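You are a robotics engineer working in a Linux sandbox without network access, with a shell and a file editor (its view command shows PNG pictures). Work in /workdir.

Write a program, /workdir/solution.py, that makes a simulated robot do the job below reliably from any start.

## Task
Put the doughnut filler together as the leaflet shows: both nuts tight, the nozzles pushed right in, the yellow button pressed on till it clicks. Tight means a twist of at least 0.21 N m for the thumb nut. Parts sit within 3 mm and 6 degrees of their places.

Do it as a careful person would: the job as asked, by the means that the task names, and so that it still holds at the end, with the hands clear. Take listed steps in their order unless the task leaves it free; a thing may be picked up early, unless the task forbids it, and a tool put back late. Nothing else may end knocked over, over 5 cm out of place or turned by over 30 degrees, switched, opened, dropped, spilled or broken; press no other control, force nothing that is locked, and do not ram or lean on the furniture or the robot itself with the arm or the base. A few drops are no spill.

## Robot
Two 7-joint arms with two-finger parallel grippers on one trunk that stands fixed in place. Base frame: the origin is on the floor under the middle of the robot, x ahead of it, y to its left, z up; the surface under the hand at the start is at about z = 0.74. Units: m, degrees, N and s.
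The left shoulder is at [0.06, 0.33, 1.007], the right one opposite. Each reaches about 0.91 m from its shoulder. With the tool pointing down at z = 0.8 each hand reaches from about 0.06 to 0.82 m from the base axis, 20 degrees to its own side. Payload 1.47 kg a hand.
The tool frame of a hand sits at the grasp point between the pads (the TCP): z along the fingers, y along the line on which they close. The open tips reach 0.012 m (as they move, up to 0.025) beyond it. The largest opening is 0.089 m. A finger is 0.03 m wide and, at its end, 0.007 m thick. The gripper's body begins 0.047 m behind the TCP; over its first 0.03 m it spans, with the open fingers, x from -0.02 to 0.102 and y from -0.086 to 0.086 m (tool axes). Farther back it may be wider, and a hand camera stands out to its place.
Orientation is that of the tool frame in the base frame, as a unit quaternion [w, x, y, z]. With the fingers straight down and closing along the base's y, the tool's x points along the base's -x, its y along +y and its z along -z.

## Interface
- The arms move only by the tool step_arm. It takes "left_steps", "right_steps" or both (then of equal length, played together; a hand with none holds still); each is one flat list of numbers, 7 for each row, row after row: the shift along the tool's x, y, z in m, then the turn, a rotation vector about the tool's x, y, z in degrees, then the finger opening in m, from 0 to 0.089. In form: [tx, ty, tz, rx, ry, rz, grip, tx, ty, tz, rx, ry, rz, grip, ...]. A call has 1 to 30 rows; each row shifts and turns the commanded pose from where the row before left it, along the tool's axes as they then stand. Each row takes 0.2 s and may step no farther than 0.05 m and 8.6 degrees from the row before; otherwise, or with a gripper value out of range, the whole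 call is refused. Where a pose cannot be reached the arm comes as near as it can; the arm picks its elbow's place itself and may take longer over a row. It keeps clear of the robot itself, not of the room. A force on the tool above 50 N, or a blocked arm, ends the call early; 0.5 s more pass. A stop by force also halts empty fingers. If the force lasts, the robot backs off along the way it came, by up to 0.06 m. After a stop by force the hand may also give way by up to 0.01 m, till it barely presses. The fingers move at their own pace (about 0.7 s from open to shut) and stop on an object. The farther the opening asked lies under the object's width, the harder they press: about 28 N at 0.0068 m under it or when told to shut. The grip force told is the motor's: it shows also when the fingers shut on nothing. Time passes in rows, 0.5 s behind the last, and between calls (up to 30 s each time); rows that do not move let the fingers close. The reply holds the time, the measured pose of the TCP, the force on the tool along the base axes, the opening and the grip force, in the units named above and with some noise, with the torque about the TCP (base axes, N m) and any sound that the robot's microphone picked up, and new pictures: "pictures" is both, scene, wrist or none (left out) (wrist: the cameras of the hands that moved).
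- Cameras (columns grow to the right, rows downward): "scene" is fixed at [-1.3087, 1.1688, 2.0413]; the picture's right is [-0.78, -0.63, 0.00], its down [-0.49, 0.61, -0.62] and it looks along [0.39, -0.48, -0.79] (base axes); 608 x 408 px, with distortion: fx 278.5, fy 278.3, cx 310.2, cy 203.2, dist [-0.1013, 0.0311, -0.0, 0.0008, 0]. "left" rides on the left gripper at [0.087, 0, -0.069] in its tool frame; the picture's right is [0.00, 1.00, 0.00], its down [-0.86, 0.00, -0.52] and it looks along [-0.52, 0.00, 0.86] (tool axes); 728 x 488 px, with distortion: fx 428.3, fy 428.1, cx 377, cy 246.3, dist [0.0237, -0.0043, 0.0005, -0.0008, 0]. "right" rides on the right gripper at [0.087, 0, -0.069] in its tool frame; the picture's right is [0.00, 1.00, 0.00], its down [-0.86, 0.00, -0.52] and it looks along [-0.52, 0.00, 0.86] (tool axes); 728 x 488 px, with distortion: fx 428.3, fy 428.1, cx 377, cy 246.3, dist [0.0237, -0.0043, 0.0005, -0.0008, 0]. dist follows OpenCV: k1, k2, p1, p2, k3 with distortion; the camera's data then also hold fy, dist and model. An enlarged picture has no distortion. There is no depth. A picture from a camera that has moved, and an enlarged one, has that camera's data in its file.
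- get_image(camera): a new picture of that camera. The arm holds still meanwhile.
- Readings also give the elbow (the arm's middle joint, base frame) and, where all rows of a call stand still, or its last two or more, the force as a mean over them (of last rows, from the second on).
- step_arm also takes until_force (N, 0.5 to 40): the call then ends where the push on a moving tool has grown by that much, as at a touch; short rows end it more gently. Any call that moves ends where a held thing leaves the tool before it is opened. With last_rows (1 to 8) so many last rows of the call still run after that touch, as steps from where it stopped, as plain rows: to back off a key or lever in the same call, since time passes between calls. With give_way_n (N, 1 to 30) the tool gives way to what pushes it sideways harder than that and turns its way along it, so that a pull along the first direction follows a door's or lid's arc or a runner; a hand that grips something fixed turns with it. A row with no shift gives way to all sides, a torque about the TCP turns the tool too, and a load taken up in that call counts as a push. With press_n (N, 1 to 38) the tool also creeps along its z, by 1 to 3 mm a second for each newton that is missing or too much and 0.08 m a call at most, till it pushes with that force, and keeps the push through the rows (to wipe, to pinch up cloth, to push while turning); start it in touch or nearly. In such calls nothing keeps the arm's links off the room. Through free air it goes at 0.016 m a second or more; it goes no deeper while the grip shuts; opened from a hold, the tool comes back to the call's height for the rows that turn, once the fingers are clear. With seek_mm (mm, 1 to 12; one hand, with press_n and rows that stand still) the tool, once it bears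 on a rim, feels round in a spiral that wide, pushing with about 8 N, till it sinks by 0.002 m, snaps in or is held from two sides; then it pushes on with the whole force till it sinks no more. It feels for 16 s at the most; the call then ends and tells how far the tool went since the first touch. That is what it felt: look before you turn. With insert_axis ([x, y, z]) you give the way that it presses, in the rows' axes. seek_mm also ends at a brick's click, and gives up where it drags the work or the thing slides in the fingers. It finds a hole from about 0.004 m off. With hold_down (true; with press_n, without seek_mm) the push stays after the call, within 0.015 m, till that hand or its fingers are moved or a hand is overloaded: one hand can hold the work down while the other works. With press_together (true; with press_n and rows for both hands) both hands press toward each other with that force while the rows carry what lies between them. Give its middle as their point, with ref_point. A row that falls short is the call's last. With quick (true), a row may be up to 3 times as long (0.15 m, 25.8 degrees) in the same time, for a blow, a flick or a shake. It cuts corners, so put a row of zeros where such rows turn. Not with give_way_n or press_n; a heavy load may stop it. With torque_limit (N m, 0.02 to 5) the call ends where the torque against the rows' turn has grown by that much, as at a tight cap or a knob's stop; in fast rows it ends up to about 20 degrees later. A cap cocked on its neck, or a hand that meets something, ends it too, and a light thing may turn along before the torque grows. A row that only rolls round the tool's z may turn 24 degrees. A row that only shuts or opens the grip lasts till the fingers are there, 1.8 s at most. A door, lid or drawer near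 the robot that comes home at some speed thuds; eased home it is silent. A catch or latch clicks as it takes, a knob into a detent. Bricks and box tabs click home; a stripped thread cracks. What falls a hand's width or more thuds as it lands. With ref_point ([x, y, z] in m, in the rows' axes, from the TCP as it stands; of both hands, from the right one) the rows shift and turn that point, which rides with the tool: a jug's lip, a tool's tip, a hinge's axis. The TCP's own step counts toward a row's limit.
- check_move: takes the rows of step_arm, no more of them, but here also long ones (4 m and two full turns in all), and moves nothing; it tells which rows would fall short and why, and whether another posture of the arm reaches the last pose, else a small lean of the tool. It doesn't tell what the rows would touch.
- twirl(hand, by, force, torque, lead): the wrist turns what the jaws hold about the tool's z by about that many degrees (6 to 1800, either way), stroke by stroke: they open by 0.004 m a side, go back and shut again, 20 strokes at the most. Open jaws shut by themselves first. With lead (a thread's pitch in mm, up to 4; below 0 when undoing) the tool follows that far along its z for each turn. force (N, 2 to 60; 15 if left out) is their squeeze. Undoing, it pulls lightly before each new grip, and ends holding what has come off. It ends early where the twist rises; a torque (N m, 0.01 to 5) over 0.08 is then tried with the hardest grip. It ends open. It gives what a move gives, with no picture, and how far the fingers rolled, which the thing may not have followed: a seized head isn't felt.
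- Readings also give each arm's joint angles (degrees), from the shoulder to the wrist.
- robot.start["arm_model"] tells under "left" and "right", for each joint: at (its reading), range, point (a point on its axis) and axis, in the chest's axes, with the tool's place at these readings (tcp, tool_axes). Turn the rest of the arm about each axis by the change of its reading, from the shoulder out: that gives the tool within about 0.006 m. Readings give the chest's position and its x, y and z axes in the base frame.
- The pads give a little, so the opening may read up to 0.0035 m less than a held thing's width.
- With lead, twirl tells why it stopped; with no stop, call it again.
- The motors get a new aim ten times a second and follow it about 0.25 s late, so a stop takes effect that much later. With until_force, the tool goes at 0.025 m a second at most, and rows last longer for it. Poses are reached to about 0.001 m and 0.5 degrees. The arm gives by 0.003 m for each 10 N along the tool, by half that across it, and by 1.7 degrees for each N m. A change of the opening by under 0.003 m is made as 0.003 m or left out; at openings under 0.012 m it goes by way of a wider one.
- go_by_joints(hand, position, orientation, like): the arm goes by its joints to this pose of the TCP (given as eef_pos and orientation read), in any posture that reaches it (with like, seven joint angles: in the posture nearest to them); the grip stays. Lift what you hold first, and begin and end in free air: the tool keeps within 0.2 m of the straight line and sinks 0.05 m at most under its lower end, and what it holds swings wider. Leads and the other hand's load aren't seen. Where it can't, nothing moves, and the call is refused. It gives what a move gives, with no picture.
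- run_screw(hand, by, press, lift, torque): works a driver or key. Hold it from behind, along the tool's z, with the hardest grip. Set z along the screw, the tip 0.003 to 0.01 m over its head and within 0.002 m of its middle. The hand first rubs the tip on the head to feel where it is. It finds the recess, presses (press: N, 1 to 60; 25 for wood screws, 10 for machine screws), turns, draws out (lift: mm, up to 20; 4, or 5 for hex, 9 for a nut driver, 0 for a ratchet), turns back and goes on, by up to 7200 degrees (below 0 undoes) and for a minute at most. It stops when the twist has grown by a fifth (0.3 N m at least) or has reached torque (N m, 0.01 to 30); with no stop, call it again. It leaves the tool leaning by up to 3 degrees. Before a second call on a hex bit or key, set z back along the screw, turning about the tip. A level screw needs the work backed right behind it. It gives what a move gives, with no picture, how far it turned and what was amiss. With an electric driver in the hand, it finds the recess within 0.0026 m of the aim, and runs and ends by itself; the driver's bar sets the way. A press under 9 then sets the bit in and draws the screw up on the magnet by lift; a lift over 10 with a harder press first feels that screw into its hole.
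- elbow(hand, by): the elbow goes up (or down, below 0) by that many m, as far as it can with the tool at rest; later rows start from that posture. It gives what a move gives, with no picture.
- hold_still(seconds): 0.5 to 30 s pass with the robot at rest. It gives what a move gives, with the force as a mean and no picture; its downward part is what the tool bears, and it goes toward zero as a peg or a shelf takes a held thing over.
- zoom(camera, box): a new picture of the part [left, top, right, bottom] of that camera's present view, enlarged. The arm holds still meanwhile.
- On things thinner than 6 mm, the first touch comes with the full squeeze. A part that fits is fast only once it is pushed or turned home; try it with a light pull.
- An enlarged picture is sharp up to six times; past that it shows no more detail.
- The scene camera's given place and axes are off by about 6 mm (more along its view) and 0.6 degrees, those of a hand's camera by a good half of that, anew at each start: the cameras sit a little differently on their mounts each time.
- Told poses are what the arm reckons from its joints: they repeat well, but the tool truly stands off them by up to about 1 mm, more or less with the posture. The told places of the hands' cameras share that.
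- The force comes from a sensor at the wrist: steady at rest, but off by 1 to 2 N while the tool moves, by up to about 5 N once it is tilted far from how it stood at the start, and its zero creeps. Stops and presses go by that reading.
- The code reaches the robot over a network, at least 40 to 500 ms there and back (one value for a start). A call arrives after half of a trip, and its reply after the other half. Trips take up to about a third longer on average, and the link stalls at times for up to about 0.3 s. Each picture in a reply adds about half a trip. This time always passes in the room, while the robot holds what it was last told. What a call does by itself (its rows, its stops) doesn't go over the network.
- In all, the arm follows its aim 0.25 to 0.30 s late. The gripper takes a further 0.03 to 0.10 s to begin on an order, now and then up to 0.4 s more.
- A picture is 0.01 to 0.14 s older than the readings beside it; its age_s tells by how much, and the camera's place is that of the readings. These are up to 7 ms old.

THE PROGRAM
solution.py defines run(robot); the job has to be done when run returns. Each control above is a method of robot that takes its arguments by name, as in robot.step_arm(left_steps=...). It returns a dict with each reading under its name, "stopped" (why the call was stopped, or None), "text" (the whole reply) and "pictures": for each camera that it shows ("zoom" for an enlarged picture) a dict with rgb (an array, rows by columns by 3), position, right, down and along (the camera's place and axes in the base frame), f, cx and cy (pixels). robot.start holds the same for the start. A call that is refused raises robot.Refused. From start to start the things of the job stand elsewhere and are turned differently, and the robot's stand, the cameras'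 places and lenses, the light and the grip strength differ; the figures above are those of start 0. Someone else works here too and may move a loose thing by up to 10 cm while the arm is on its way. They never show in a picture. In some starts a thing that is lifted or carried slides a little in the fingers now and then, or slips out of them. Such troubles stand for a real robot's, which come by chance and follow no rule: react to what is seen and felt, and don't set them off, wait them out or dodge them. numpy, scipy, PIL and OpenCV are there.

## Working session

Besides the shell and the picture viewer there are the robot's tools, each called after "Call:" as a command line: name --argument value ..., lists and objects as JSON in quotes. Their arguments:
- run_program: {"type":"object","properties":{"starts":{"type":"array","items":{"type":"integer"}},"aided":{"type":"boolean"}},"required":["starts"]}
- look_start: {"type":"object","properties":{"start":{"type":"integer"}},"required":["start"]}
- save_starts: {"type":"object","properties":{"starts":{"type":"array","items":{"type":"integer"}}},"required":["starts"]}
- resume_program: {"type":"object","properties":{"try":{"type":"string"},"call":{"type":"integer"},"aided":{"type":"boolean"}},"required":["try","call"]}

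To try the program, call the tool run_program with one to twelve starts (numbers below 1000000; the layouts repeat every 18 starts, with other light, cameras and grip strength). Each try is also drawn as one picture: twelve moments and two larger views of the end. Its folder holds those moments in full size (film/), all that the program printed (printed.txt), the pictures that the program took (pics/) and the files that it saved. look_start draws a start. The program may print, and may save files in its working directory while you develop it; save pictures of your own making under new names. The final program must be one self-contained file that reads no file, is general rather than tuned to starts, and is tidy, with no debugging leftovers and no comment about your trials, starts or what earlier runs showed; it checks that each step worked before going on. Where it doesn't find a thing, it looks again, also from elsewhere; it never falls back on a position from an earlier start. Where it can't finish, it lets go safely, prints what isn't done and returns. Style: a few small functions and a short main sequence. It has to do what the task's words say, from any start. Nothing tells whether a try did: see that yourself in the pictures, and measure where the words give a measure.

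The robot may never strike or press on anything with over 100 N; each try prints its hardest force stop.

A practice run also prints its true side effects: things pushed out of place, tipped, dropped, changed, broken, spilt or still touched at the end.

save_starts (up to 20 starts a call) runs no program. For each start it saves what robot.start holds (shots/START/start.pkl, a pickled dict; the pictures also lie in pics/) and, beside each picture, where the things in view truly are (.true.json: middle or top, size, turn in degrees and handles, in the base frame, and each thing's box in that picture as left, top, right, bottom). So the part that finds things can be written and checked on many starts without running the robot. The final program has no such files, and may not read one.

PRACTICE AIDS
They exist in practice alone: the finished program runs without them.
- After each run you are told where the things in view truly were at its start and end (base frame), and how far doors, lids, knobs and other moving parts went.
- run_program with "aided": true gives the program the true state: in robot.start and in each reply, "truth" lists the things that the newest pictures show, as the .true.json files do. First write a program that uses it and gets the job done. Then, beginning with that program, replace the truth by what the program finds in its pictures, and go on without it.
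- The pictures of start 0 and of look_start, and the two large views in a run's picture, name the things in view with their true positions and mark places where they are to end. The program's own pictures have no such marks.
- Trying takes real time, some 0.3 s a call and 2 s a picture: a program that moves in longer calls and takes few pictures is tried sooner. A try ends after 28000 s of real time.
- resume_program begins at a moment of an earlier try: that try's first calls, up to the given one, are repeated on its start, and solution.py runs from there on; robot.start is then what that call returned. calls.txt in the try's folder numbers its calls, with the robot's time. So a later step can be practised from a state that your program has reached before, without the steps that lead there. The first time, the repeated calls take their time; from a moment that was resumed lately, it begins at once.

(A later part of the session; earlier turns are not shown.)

```bash
cd /workdir && cat src/c_vision.py src/e_survey.py src/f_plan.py; cat dev/pr.sh; cat dev/t.py
```

```text
# ---------------------------------------------------------------- seeing

FLAT = np.array([4, 4, 0, 0, 0, 3.0])    # how far a fit may move a resting thing: x, y, z and three turns
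ARM_ERROR = np.array([0.4, 0.4, 0.4, 0.04, 0.04, 0.04])
RAY_STEPS = np.array([1.5, 3, 5, 8, 12, 17, 23, 30, 40, 52, 66, 82, 100, 125, 150])
OFFSETS = np.arange(-16, 16.1, 0.25)     # pixels across an edge


class View:
    """An undistorted hand-camera picture.

    `mount` is that camera's correction, shared by its views; `blockers` are point clouds that hide the table.
    """

    def __init__(self, picture, mount, blockers):
        self.K = np.array([[picture["f"], 0, picture["cx"]], [0, picture["fy"], picture["cy"]], [0, 0, 1]])
        self.told, self.mount = pose(*1000 * np.array(picture["position"])), mount
        axes = np.c_[picture["right"], picture["down"], picture["along"]]
        self.told[:3, :3] = Rotation.from_matrix(axes).as_matrix()
        rgb = np.ascontiguousarray(picture["rgb"])
        maps = cv2.initUndistortRectifyMap(self.K, np.array(picture["dist"]), None, self.K, rgb.shape[1::-1], cv2.CV_32F)
        self.rgb = cv2.remap(rgb, *maps, cv2.INTER_CUBIC, borderMode=cv2.BORDER_REPLICATE)
        smooth = cv2.GaussianBlur(self.rgb.astype(np.float32), (0, 0), 0.6)
        self.slopes = [(2 * cv2.Sobel(smooth, cv2.CV_32F, *d)).astype(np.int16) for d in ((1, 0), (0, 1))]
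        self.inside = np.pad(np.ones(np.subtract(rgb.shape[:2], 10), np.uint8), 5)
        self.open, self.responses = self.inside.copy(), {}
        for points in blockers:
            ahead = points[carry(inv(self.told), points)[:, 2] > 10]
            outline = cv2.convexHull(self.project(ahead).astype(np.int32))
            cv2.fillConvexPoly(self.open, outline, 0)
            cv2.polylines(self.open, [outline], True, 0, 16)

    def pose(self):
        return self.told @ twisted(self.mount)

    def project(self, points):
        q = carry(inv(self.pose()), points) @ self.K.T
        return q[..., :2] / np.maximum(q[..., 2:], 1)

    def pick(self, image, uv, *channel):
        """The image's values at these pixels; those outside get the border's."""
        u, v = [np.clip(uv[..., i] + 0.5, 0, image.shape[1 - i] - 1).astype(int) for i in (0, 1)]
        return image[(v, u) + channel]

    def outline(self, body, place, others=(), sparse=1):
        """The body's edge points that face the camera unhidden, and the edges' normals in the picture."""
        eye = self.pose()[:3, 3]
        edges = body.edges(sparse * body.spacing, carry(inv(place), eye))
        points, tangents = carry(place, edges[:, :3]), edges[:, 3:] @ place[:3, :3].T
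        rays = points[:, None] + unit(eye - points)[:, None] * RAY_STEPS[:, None]
        depth = np.min([body.distance(rays, place)] + [o.distance(rays) for o in others if o is not body], axis=0)
        along = self.project(points + 0.1 * tangents) - self.project(points)
        seen = (depth.min(1) > -0.1) & (norm(np.cross(tangents, unit(eye - points)), axis=1) > 0.3)
        return points[seen], unit(along[seen, ::-1] * [-1, 1])

    def response(self, spread):
        """For eight directions, how clear an edge lies within `spread` pixels."""
        if spread not in self.responses:
            gx, gy = np.float32(self.slopes) / 16
            angle = np.arctan2(2 * (gx * gy).sum(2), (gx * gx - gy * gy).sum(2)) / 2
            strength = np.clip(np.sqrt((gx * gx + gy * gy).sum(2)) / 14 - 0.2, 0, 1)
            disc = cv2.getStructuringElement(cv2.MORPH_ELLIPSE, (2 * spread + 1,) * 2)
            layers = [cv2.dilate(strength * (np.abs(np.cos(angle - k * np.pi / 8)) > 0.96), disc) for k in range(8)]
            self.responses = {spread: (255 * np.dstack(layers)).astype(np.uint8)}
        return self.responses[spread]

    def probe(self, body, others, held=False):
        """For each edge point in sight: its place, how its picture moves with it, and the edges at OFFSETS."""
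        points, normals = self.outline(body, body.pose, others)
        seen = self.pick(self.inside if held else self.open, self.project(points)) > 0
        points, normals = points[seen], normals[seen]
        if not len(points):
            return points, points, np.zeros((0, len(OFFSETS)))
        uv, tangents = self.project(points), normals[:, ::-1] * [-1, 1]
        probes = uv[:, None] + normals[:, None] * OFFSETS[:, None]
        slope = np.stack([sum(cv2.remap(g, (probes + k * tangents[:, None]).astype(np.float32), None, cv2.INTER_CUBIC)
                              for k in (-1.5, 0, 1.5)) / 48 for g in self.slopes], -1)
        across, along = [norm(np.einsum("nscd,nd->nsc", slope, d), axis=2) for d in (normals, tangents)]
        strength = np.maximum(across - 1.5 * along, 0) * (across >= maximum_filter1d(across, 5))
        strength[:, [0, -1]] = 0
        motion = np.stack([((self.project(points + 0.1 * e) - uv) * normals).sum(1) for e in np.eye(3)], 1) / 0.1
        return points, motion, strength ** 2 / (strength ** 2 + 25)


def jacobian(frame, points, motion):
    """How edge points move in the picture as they are shifted and turned in this frame."""
    motion = motion @ frame[:3, :3]
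    return np.c_[motion, np.radians(np.cross(carry(inv(frame), points), motion))]


def move(body, frame, delta):
    body.pose = frame @ twisted(delta) @ inv(frame) @ body.pose


def best_guess(J, edges, slack):
    """Tries many parameters within about `slack` of zero for those that put most points on edges."""
    random, best = np.random.default_rng(0), np.zeros((1, len(slack)))
    for pixels, blur in ((7, 1.8), (2, 1.2), (0.7, 0.8)):
        spread = np.linalg.cholesky(inv(J.T @ J / len(J) / pixels ** 2 * len(slack) / 2 + np.diag(slack ** -2.0)))
        tries = best[:, None] + random.normal(size=(len(best), 3000 // len(best), len(slack))) @ spread.T
        tries = np.vstack([best, *tries])
        gaps = np.arange(-12, 13) / 4
        worth = np.max([np.roll(edges, int(4 * g), 1) * np.exp(-0.5 * (g / blur) ** 2) for g in gaps], axis=0)
        worth[:, [0, -1]] = 0
        at = np.clip((tries @ J.T - OFFSETS[0]) * 4 + 0.5, 0, len(OFFSETS) - 1).astype(int)
        score = worth[np.arange(len(J)), at].mean(1) - 0.004 * ((tries / slack) ** 2).sum(1)
        best = tries[np.argsort(-score)[:12]]
    return best[0]


def refine(J, edges, step, so_far, slack, reaches=(1.2, 1.0, 0.8, 0.7, 0.7)):
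    """Least squares on the nearest edges; returns the step and how well each point then lies on an edge."""
    for reach in reaches:
        worth = edges * np.exp(-0.5 * ((OFFSETS - (J @ step)[:, None]) / reach) ** 2)
        weighted = J.T * worth.max(1)
        step = np.linalg.solve(weighted @ J + np.diag(slack ** -2.0),
                               weighted @ OFFSETS[worth.argmax(1)] - so_far / slack ** 2)
    return step, worth.max(1)


def fit(bodies, views, slack=FLAT, others=(), frame=None, held=False):
    """Moves the bodies as one onto the pictures' edges; returns how well they fit, from 0 to 1."""
    frame = pose(*bodies[0].centre()) if frame is None else frame
    slack, total = np.maximum(slack, 1e-3), np.zeros(6)
    for first in (True, False):
        found = [view.probe(body, [*bodies, *others], held) for view in views for body in bodies]
        points, motion, edges = map(np.concatenate, zip(*found))
        if len(points) < 8:
            return 0.0
        J, some = jacobian(frame, points, motion), slice(None, None, 1 + len(points) // 500)
        step = best_guess(J[some], edges[some], slack) if first else np.zeros(6)
        step, worth = refine(J, edges, step, total, slack)
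        total += step
        for body in bodies:
            move(body, frame, step)
    return worth.sum() / (len(worth) + 5)


def calibrate(bodies, views):
    """Finds one camera's mount, and the resting bodies' places, from where each view alone puts each body."""
    slack = np.r_[3, 3, 5, 0.3, 0.3, 0.3, np.tile(2 * FLAT, len(bodies)), np.tile(ARM_ERROR, len(views))] + 1e-3
    rows, misses = [], []
    for (i, body), (j, view) in itertools.product(enumerate(bodies, 1), enumerate(views, 1 + len(bodies))):
        points, motion, edges = view.probe(body, bodies)
        if len(points) < 100:
            continue
        own, free = jacobian(pose(*body.centre()), points, motion), np.array([6, 6, 6, 0.3, 0.3, 1.0])
        step, worth = refine(own, edges, best_guess(own, edges, free), 0, free)
        if worth.mean() > 0.35:
            J = np.zeros((len(points), len(slack)))
            J[:, :6] = J[:, 6 * j:6 * j + 6] = -jacobian(view.pose(), points, motion)
            J[:, 6 * i:6 * i + 6] = own
            rows.append(J * np.sqrt(worth)[:, None])
            misses.append(own @ step * np.sqrt(worth))
    if len(rows) < 3:
        raise Setback("a hand camera could not be calibrated")
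    J, so_far = np.vstack(rows), np.r_[views[0].mount, np.zeros(len(slack) - 6)]
    step = np.linalg.solve(J.T @ J + np.diag(slack ** -2.0), J.T @ np.concatenate(misses) - so_far / slack ** 2)
    views[0].mount += step[:6]
    for body, delta in zip(bodies, step[6:].reshape(-1, 6)):
        move(body, pose(*body.centre()), delta)


def scan(body, views, places, span, step):
    """Slides the body over a grid round each of these places; returns the best pose for each, best first."""
    ticks = np.arange(-span, span + 0.1, step)
    grid = np.array([(x, y, 0) for x in ticks for y in ticks])
    spreads = [int(np.clip(step * view.K[0, 0] / 2 / norm((view.pose() - places[0])[:3, 3]), 1, 5)) for view in views]
    ranked = []
    for place in places:
        score, count = np.zeros(len(grid)), np.full(len(grid), 25.0)
        for view, spread in zip(views, spreads):
            points, normals = view.outline(body, place, sparse=2)
            uv = view.project(points + grid[:, None])
            direction = np.round(np.arctan2(normals[:, 1], normals[:, 0]) * 8 / np.pi).astype(int) % 8
            seen = view.pick(view.open, uv)
            score += (view.pick(view.response(spread), uv, direction) * seen).sum(1) / 255
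            count += seen.sum(1)
        ranked.append(((score / count).max(), shifted(place, grid[(score / count).argmax()])))
    return sorted(ranked, key=lambda item: -item[0])


def hues(rgb):
    """Hue in degrees from -60 to 300, or NaN where the colour is pale or dark."""
    hsv = cv2.cvtColor(rgb.reshape(1, -1, 3).astype(np.float32), cv2.COLOR_RGB2HSV)[0]
    return np.where((hsv[:, 1] > 0.2) & (hsv[:, 2] > 35), (hsv[:, 0] + 60) % 360 - 60, np.nan)


def blue_boards(views):
    """Rough poses of the two blue drying boards, the left one first."""
    x, y = np.mgrid[150:1050:5, -900:1000:5]
    points = np.c_[x.ravel(), y.ravel(), np.full(x.size, TABLE + BOARD_TOP)]
    votes = np.zeros(x.size)
    for view in views:
        uv = view.project(points)
        votes += view.pick(view.open, uv) * np.where(np.abs(hues(view.pick(cv2.blur(view.rgb, (3, 3)), uv)) - 215) < 30, 1, -0.5)
    blue = cv2.morphologyEx((votes > 0).reshape(x.shape).astype(np.uint8), cv2.MORPH_OPEN, np.ones((2, 2)))
    blue = cv2.morphologyEx(blue, cv2.MORPH_CLOSE, np.ones((11, 11)))
    patches = sorted(cv2.findContours(blue, cv2.RETR_EXTERNAL, cv2.CHAIN_APPROX_SIMPLE)[0], key=cv2.contourArea)
    boards = []
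    for patch in patches[-2:]:
        if cv2.contourArea(patch) > 800:
            corners = cv2.boxPoints(cv2.minAreaRect(patch))[:, ::-1] * 5 + [x.min(), y.min()]
            short = min(corners[1] - corners[0], corners[2] - corners[1], key=norm)
            boards.append(pose(*corners.mean(0), TABLE, np.degrees(np.arctan2(short[1], short[0]))))
    return sorted(boards, key=lambda T: -T[1, 3])


# ---------------------------------------------------------------- the worktop

class Bench:
    """The two arms and what is known of the things in front of them."""

    def __init__(self, robot):
        self.arms = [Arm(robot, "left"), Arm(robot, "right")]
        self.parts = make_parts()
        self.boards = [Body([Box(250, 330, 0, BOARD_TOP)], spacing=8) for _ in RESTS]
        self.machine = [self.parts["base"]]
        self.keep_out = [Body([Cone(85, TABLE, 85, 1100)], pose(*shoulder(arm.side)[:2])) for arm in self.arms]

    def things(self, *without):
        return [b for b in (*self.parts.values(), *self.boards) if b.pose is not None and b not in without]

    def ceiling(self, *without):
        """The height above which a hand and its load can swing freely."""
        return max([TABLE + 150] + [body.top() for body in self.things(*without)]) + 65

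    def aloft(self, arm, T, load=None, hold=None):
        """The pose above T, drawn in toward the shoulder as far as needed, from which to swing."""
        lowest = carry(T, gripper(0).hull)[:, 2].min()
        if load:
            lowest = min(lowest, carry(T @ hold, load.hull)[:, 2].min())
        T = shifted(T, [0, 0, max(0, self.ceiling(load) - lowest)])
        inward = unit((shoulder(arm.side) - T[:3, 3]) * [1, 1, 0])
        for distance in range(0, 200, 25):
            if posture(arm.side, shifted(T, inward * distance))[1] < 2.5:
                return shifted(T, inward * distance)
        return None

    def rise(self, arm):
        high = self.aloft(arm, arm.aim, arm.load, arm.hold)
        if high is not None and high[2, 3] > arm.aim[2, 3] + 5:
            arm.go(high)

    def park(self, arm):
        spot = pose(290, 500 * arm.side, 1110, 90 * arm.side) @ DOWN
        if arm.off(spot) > 10:
            self.rise(arm)
            arm.swing(spot)

    def swing_over(self, arm, T):
        """Brings the tool high over T by way of the free air, with the other arm out of the way."""
        self.park(self.arms[arm is self.arms[0]])
        self.rise(arm)
        high = self.aloft(arm, T, arm.load, arm.hold)
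        if high is None:
            raise Setback(f"the {arm.hand} hand cannot get over that place")
        if arm.off(high) > 3:
            arm.swing(high)

    def travel(self, arm, T):
        self.swing_over(arm, T)
        arm.go(T)

    def look_at(self, arm, target, turns, height=1050):
        """Pictures of a spot with the hand turned these ways; ways out of reach are left out."""
        views = []
        for turn in turns:
            T = arm.viewpoint(np.array(target, float), turn * arm.side, max(height, self.ceiling() + 30))
            if T is not None:
                self.swing_over(arm, T)
                views.append(arm.look())
        return views


def survey(bench):
    """Finds the boards and the base, calibrates the hand cameras on them, and notes the parts' rests."""
    views, boards = {arm: [] for arm in bench.arms}, []
    for x in (540, 720):
        for arm, y in itertools.product(bench.arms, (60, 330, 600)):
            views[arm] += bench.look_at(arm, (x, y * arm.side, TABLE), [-60], 1110)
        boards = blue_boards(sum(views.values(), []))
        if len(boards) == 2:
            break
    else:
        raise Setback("the drying boards were not found")
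    for arm, board in list(zip(bench.arms, boards))[::-1]:
        views[arm] += bench.look_at(arm, board[:3, 3], (-135, -50, 50, 135))
    read_survey(bench, views)


def laden_board(bench, board, rests):
    """A board with its parts on their rests, as one body."""
    solids = list(board.solids)
    for name, rest in rests.items():
        for solid in map(copy.copy, bench.parts[name].solids):
            solid.at = rest @ solid.at
            solids.append(solid)
    return Body(solids, spacing=6)


def read_survey(bench, views):
    laden = [laden_board(bench, *pair) for pair in zip(bench.boards, RESTS)]
    roughs = blue_boards(sum(views.values(), []))
    for arm, rough in zip(bench.arms, roughs):
        places = [rough @ pose(yaw=half + turn) for half in (0, 180) for turn in (-6, -3, 0, 3, 6)]
        options = [(*scan(body, views[arm][-4:], places, 30, 10)[0], body) for body in laden if body.pose is None]
        _, place, body = max(options, key=lambda option: option[0])
        body.pose = scan(body, views[arm][-4:], [place @ pose(yaw=turn) for turn in range(-2, 3)], 9, 3)[0][1]
        calibrate([body], views[arm])
    base, middle = bench.parts["base"], pose(*(laden[0].pose + laden[1].pose)[:3, 3] / 2)
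    best = clearest(sum(views.values(), []), middle[:3, 3], 3)
    base.pose = scan(base, best, [middle @ pose(yaw=yaw) for yaw in range(0, 360, 5)], 160, 8)[0][1]
    fit([base], best)
    for arm in bench.arms:
        calibrate(laden, views[arm])
    for board, body, rests in zip(bench.boards, laden, RESTS):
        board.pose = body.pose
        for name, rest in rests.items():
            bench.parts[name].pose = body.pose @ rest
    leaflet = laden[0].pose @ pose(20, 200, roll=-25)
    bench.keep_out.append(Body([Box(600, 10, 0, 310)], leaflet))


def clearest(views, point, count):
    """The views that show most of the table round a point."""
    around = point + np.array([(x, y, 20) for x in range(-120, 121, 30) for y in range(-120, 121, 30)])
    return sorted(views, key=lambda view: -view.pick(view.open, view.project(around)).mean())[:count]


def lies(part, spot, tilt):
    """The poses in which a part can rest at a spot with this tilt, on the table or on a board."""
    turns = [0] if part.ways > 2 and tilt % 180 == 0 else range(0, 360, 6 if part.radius > 60 else 15)
    points = carry(pose(pitch=tilt), part.hull)
    rest = shifted(pose(pitch=tilt), -np.r_[carry(pose(pitch=tilt), part.middle)[:2], points[:, 2].min()])
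    return [pose(*spot[:2], TABLE + height, turn) @ rest for height in (0, BOARD_TOP) for turn in turns]


def pick_out(bench, part, views, spot):
    """Searches the pictures for a part round a spot; says whether it was found."""
    last, others = part.pose, bench.things(part, *(bench.machine if part in bench.machine else ()))
    for tilt in part.tilts:
        found = [(0, last)]
        for score, part.pose in scan(part, views, lies(part, spot, tilt), 150, 5)[:6]:
            quality = fit([part], views, FLAT + [0, 0, 2, 0, 0, 3], others)
            note("  find", part.name, [v.index for v in views], "tilt", tilt, "%.2f %.2f" % (score, quality), desc(part.pose), "%.1f" % clearance(part, part.pose, others))  #DEV
            if clearance(part, part.pose, others) > -4:
                found.append((quality, part.pose))
        quality, part.pose = max(found, key=lambda item: item[0])
        if quality > 0.45:
            return True
    part.pose = last
    return False


def find(bench, part):
    """Looks for a part round the spot where it was last, and then all over the table."""
    last = part.pose
    spots = [part.centre()] + [carry(board.pose, np.array([x, 0, 0])) for board in bench.boards for x in (-100, 100)]
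    for spot in spots + [bench.parts["base"].centre()]:
        spot[2] = TABLE + BOARD_TOP
        arm = min(bench.arms, key=lambda arm: norm(shoulder(arm.side) - spot))
        if not arm.load:
            arm.grip(WIDE)
        views = bench.look_at(arm, spot, (-60, 60))
        if views and pick_out(bench, part, views, spot):
            for rider in bench.machine[1:] if part is bench.machine[0] else ():
                rider.pose = part.pose @ inv(last) @ rider.pose
            return
    raise Setback(f"the {part.name} was not found")


# ---------------------------------------------------------------- planning

HOVER = 50.0            # how far the empty hand stands back along its fingers
Plan = collections.namedtuple("Plan", "cost arm grasp source target")


def opening_for(part):
    return part.width + (10 if part.leans[0] else 16)


def lift_for(part):
    """The shift that takes a part off its rest."""
    return np.array([0, 0, 15 if part.leans[0] else 30.0])


def sweeps_clear(body, hold, poses, others):
    """Whether a body that rides on the tool touches nothing on the straight ways between these poses."""
    for A, B in zip(poses, poses[1:]):
        for share in np.linspace(0, 1, 2 + int(norm((B - A)[:3, 3]) / 30)):
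            if clearance(body, between(A, B, share) @ hold, others) < 0.4:
                return False
    return True


def stop_is_clear(bench, arm, part, grasp, place, away):
    """Whether the hand gets to a part at this place empty, and off with it by `away` and upward."""
    T, hold, others = place @ grasp, inv(grasp), bench.things(part) + bench.keep_out
    back, off = T @ pose(z=-HOVER), shifted(T, away)
    if not np.any(away):
        empty = bench.aloft(arm, back)
        return empty is not None and sweeps_clear(gripper(opening_for(part)), np.eye(4), [T, back, empty], others)
    empty, laden = bench.aloft(arm, back), bench.aloft(arm, off, part, hold)
    return (empty is not None and laden is not None
            and sweeps_clear(gripper(opening_for(part)), np.eye(4), [T, back, empty], others)
            and sweeps_clear(gripper(part.width), np.eye(4), [T, off, laden], others)
            and sweeps_clear(part, hold, [off, laden], others))


def best_stop(bench, arm, part, grasp, place, away):
    """The least strain with which the hand can have the part at this place, and how the part is then turned."""
    options = []
    for way in part.alike(place):
        T = way @ grasp
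        strain = posture(arm.side, T)[1] if T[2, 2] < -0.3 else np.inf
        if strain < np.inf:
            strain = max(strain, *(posture(arm.side, U)[1] for U in (T @ pose(z=-HOVER), shifted(T, away))))
            options.append((strain + 3 * (1 + T[2, 2]), way))
    for strain, way in sorted(options, key=lambda option: option[0]):
        if strain < np.inf and stop_is_clear(bench, arm, part, grasp, way, away):
            return strain, way
    return np.inf, None


def plan_move(bench, part, target, away, arms=None):
    """The easiest hand and grasp to take the part to the target, coming in from `away`; None if there is none."""
    best = Plan(np.inf, None, None, None, None)
    target = shifted(target, [0, 0, max(0, -part.floor - 1) * 2])
    for (cost, grasp), arm in itertools.product(part.grasps(), arms or bench.arms):
        if cost < best.cost:
            taking, source = best_stop(bench, arm, part, grasp, part.pose, lift_for(part))
            if cost + taking < best.cost:
                giving, way = best_stop(bench, arm, part, grasp, target, away)
                if cost + taking + giving < best.cost:
                    best = Plan(cost + taking + giving, arm, grasp, source, way)
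    return best if best.arm else None


def seat_of(bench, step):
    return bench.parts[step.host].pose @ step.seat


def approach_of(bench, step):
    return seat_of(bench, step)[:3, 2] * (step.travel + 20)
#!/bin/bash
# short form of a run's prints
grep -vE '^(left|right|chest)[_ ]|^time_s' /workdir/runs/$1*/printed.txt | sed -E 's/; the commanded pose[^s]*(still|as far along as the tool got|is now the measured one)?//; s/the force on the tool changed by as much as was asked/FORCE/; s/ now lies on the row.s line, as far along as the tool got//' | cut -c1-${2:-220}
import pickle,time,json,glob,sys,warnings
warnings.simplefilter('ignore')
for f in sorted(glob.glob('/workdir/src/[a-y]_*.py')): exec(open(f).read())
np.set_printoptions(precision=2,suppress=True,linewidth=200)
def desc(T): return np.r_[T[:3,3],Rotation.from_matrix(T[:3,:3]).as_euler('ZYX',degrees=True)]
def overlay(view,bodies,sc=2,crop=False,masked=True,others=None):
    im=cv2.resize(view.rgb[:,:,::-1],None,fx=sc,fy=sc,interpolation=cv2.INTER_CUBIC); U=[]
    cs,_=cv2.findContours(cv2.resize(view.open,None,fx=sc,fy=sc,interpolation=cv2.INTER_NEAREST),cv2.RETR_LIST,cv2.CHAIN_APPROX_SIMPLE); cv2.drawContours(im,cs,-1,(255,0,255),1)
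    for b in bodies:
        P,m,E=view.probe(b,others or bodies,not masked); miss=np.where(E[:,np.abs(OFFSETS)<0.9].max(1,initial=0)>0.3,0,9)
        for u,d in zip(view.project(P)*sc+(sc-1)/2,miss):
            cv2.circle(im,tuple(int(a) for a in np.round(u)),1 if sc<4 else 2,(0,255,0) if abs(d)<0.9 else (0,0,255),-1); U.append(u)
    if crop and U:
        U=np.array(U); a=np.maximum(U.min(0)-15*sc,0).astype(int); b=(U.max(0)+15*sc).astype(int); im=im[a[1]:b[1],a[0]:b[0]]
    return im[::-1,::-1]
def tile(ims,cols,W=880,H=590,out='/workdir/dev/a.png'):
    o=[]
    for im in ims:
        k=min(W/im.shape[1],H/im.shape[0]); im=cv2.resize(im,(int(im.shape[1]*k),int(im.shape[0]*k)),interpolation=cv2.INTER_AREA); c=np.zeros((H,W,3),np.uint8); c[:im.shape[0],:im.shape[1]]=im; o.append(c)
    while len(o)%cols: o.append(o[0]*0)
    cv2.imwrite(out,np.vstack([np.hstack(o[i:i+cols]) for i in range(0,len(o),cols)]))
PARTS=make_parts()
def mkview(e,mount=None):
    pic=dict(e['pic']); pic['rgb']=cv2.imread(e['file'])[:,:,::-1] if pic['rgb'] is None else cv2.imdecode(pic['rgb'],1)
    bl=[carry(e['pose']@s.at,s.edges(4.0)[:,:3]) for s in gripper_solids(e['width'])[:8]]
    if e['load']: bl.append(carry(e['pose']@e['hold'],PARTS[e['load']].hull))
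    return View(pic,e['mount'].copy() if mount is None else mount,bl)
def loadlog(run):
    d=glob.glob(f'/workdir/runs/{run}/')[0]; L=pickle.load(open(d+'log.pkl','rb'))
    for e,f in zip(L,sorted(glob.glob(d+'pics/*.png'),key=lambda f:int(f.split('/')[-1].split('_')[0]))): e['file']=f
    return L
class FakeRobot:
    start=pickle.load(open('/workdir/shots/0/start.pkl','rb'))
def replay_survey(run):
    L=loadlog(run); bench=Bench(FakeRobot); A={a.hand:a for a in bench.arms}
    V={a:[mkview(e,a.mount) for e in L if e['boards'][0] is None and e['hand']==a.hand] for a in bench.arms}
    read_survey(bench,V)
    return L,bench,V
def scene_of(e):
    B=[]
    for n,T in e['poses'].items():
        if T is not None: PARTS[n].pose=T; B.append(PARTS[n])
    return B
def show(run,idx,cols=3,W=660,H=443,names=None,sc=2,crop=False,nxt=1):
    L=loadlog(run); ims=[]
    for i in idx:
        e=L[i]; v=mkview(e); later=L[min(i+nxt,len(L)-1)]
        B=scene_of(later)
        if e['load']: PARTS[e['load']].pose=e['pose']@(later['hold'] if later['load']==e['load'] else e['hold'])
        im=overlay(v,[b for b in B if names is None or b.name in names],sc,crop,others=B).copy()
        cv2.putText(im,str(i),(10,50),0,1.6,(0,255,255),3); ims.append(im)
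    tile(ims,cols,W,H)
def show2(run,items,cols=3,W=620,H=520,sc=4,nxt=1):
    """items: (index, names); held parts are drawn unmasked"""
    L=loadlog(run); ims=[]
    for i,names in items:
        e=L[i]; v=mkview(e); later=L[min(i+nxt,len(L)-1)]; B=scene_of(later if nxt else e)
        held=e['load'] in names
        if e['load']: PARTS[e['load']].pose=e['pose']@e['hold']
        im=overlay(v,[b for b in B if b.name in names],sc,True,masked=not held,others=B).copy()
        k=min(W/im.shape[1],H/im.shape[0]); cv2.putText(im,str(i),(10,int(30/k)),0,1/k,(0,255,255),int(2/k)+1); ims.append(im)
    tile(ims,cols,W,H)
```

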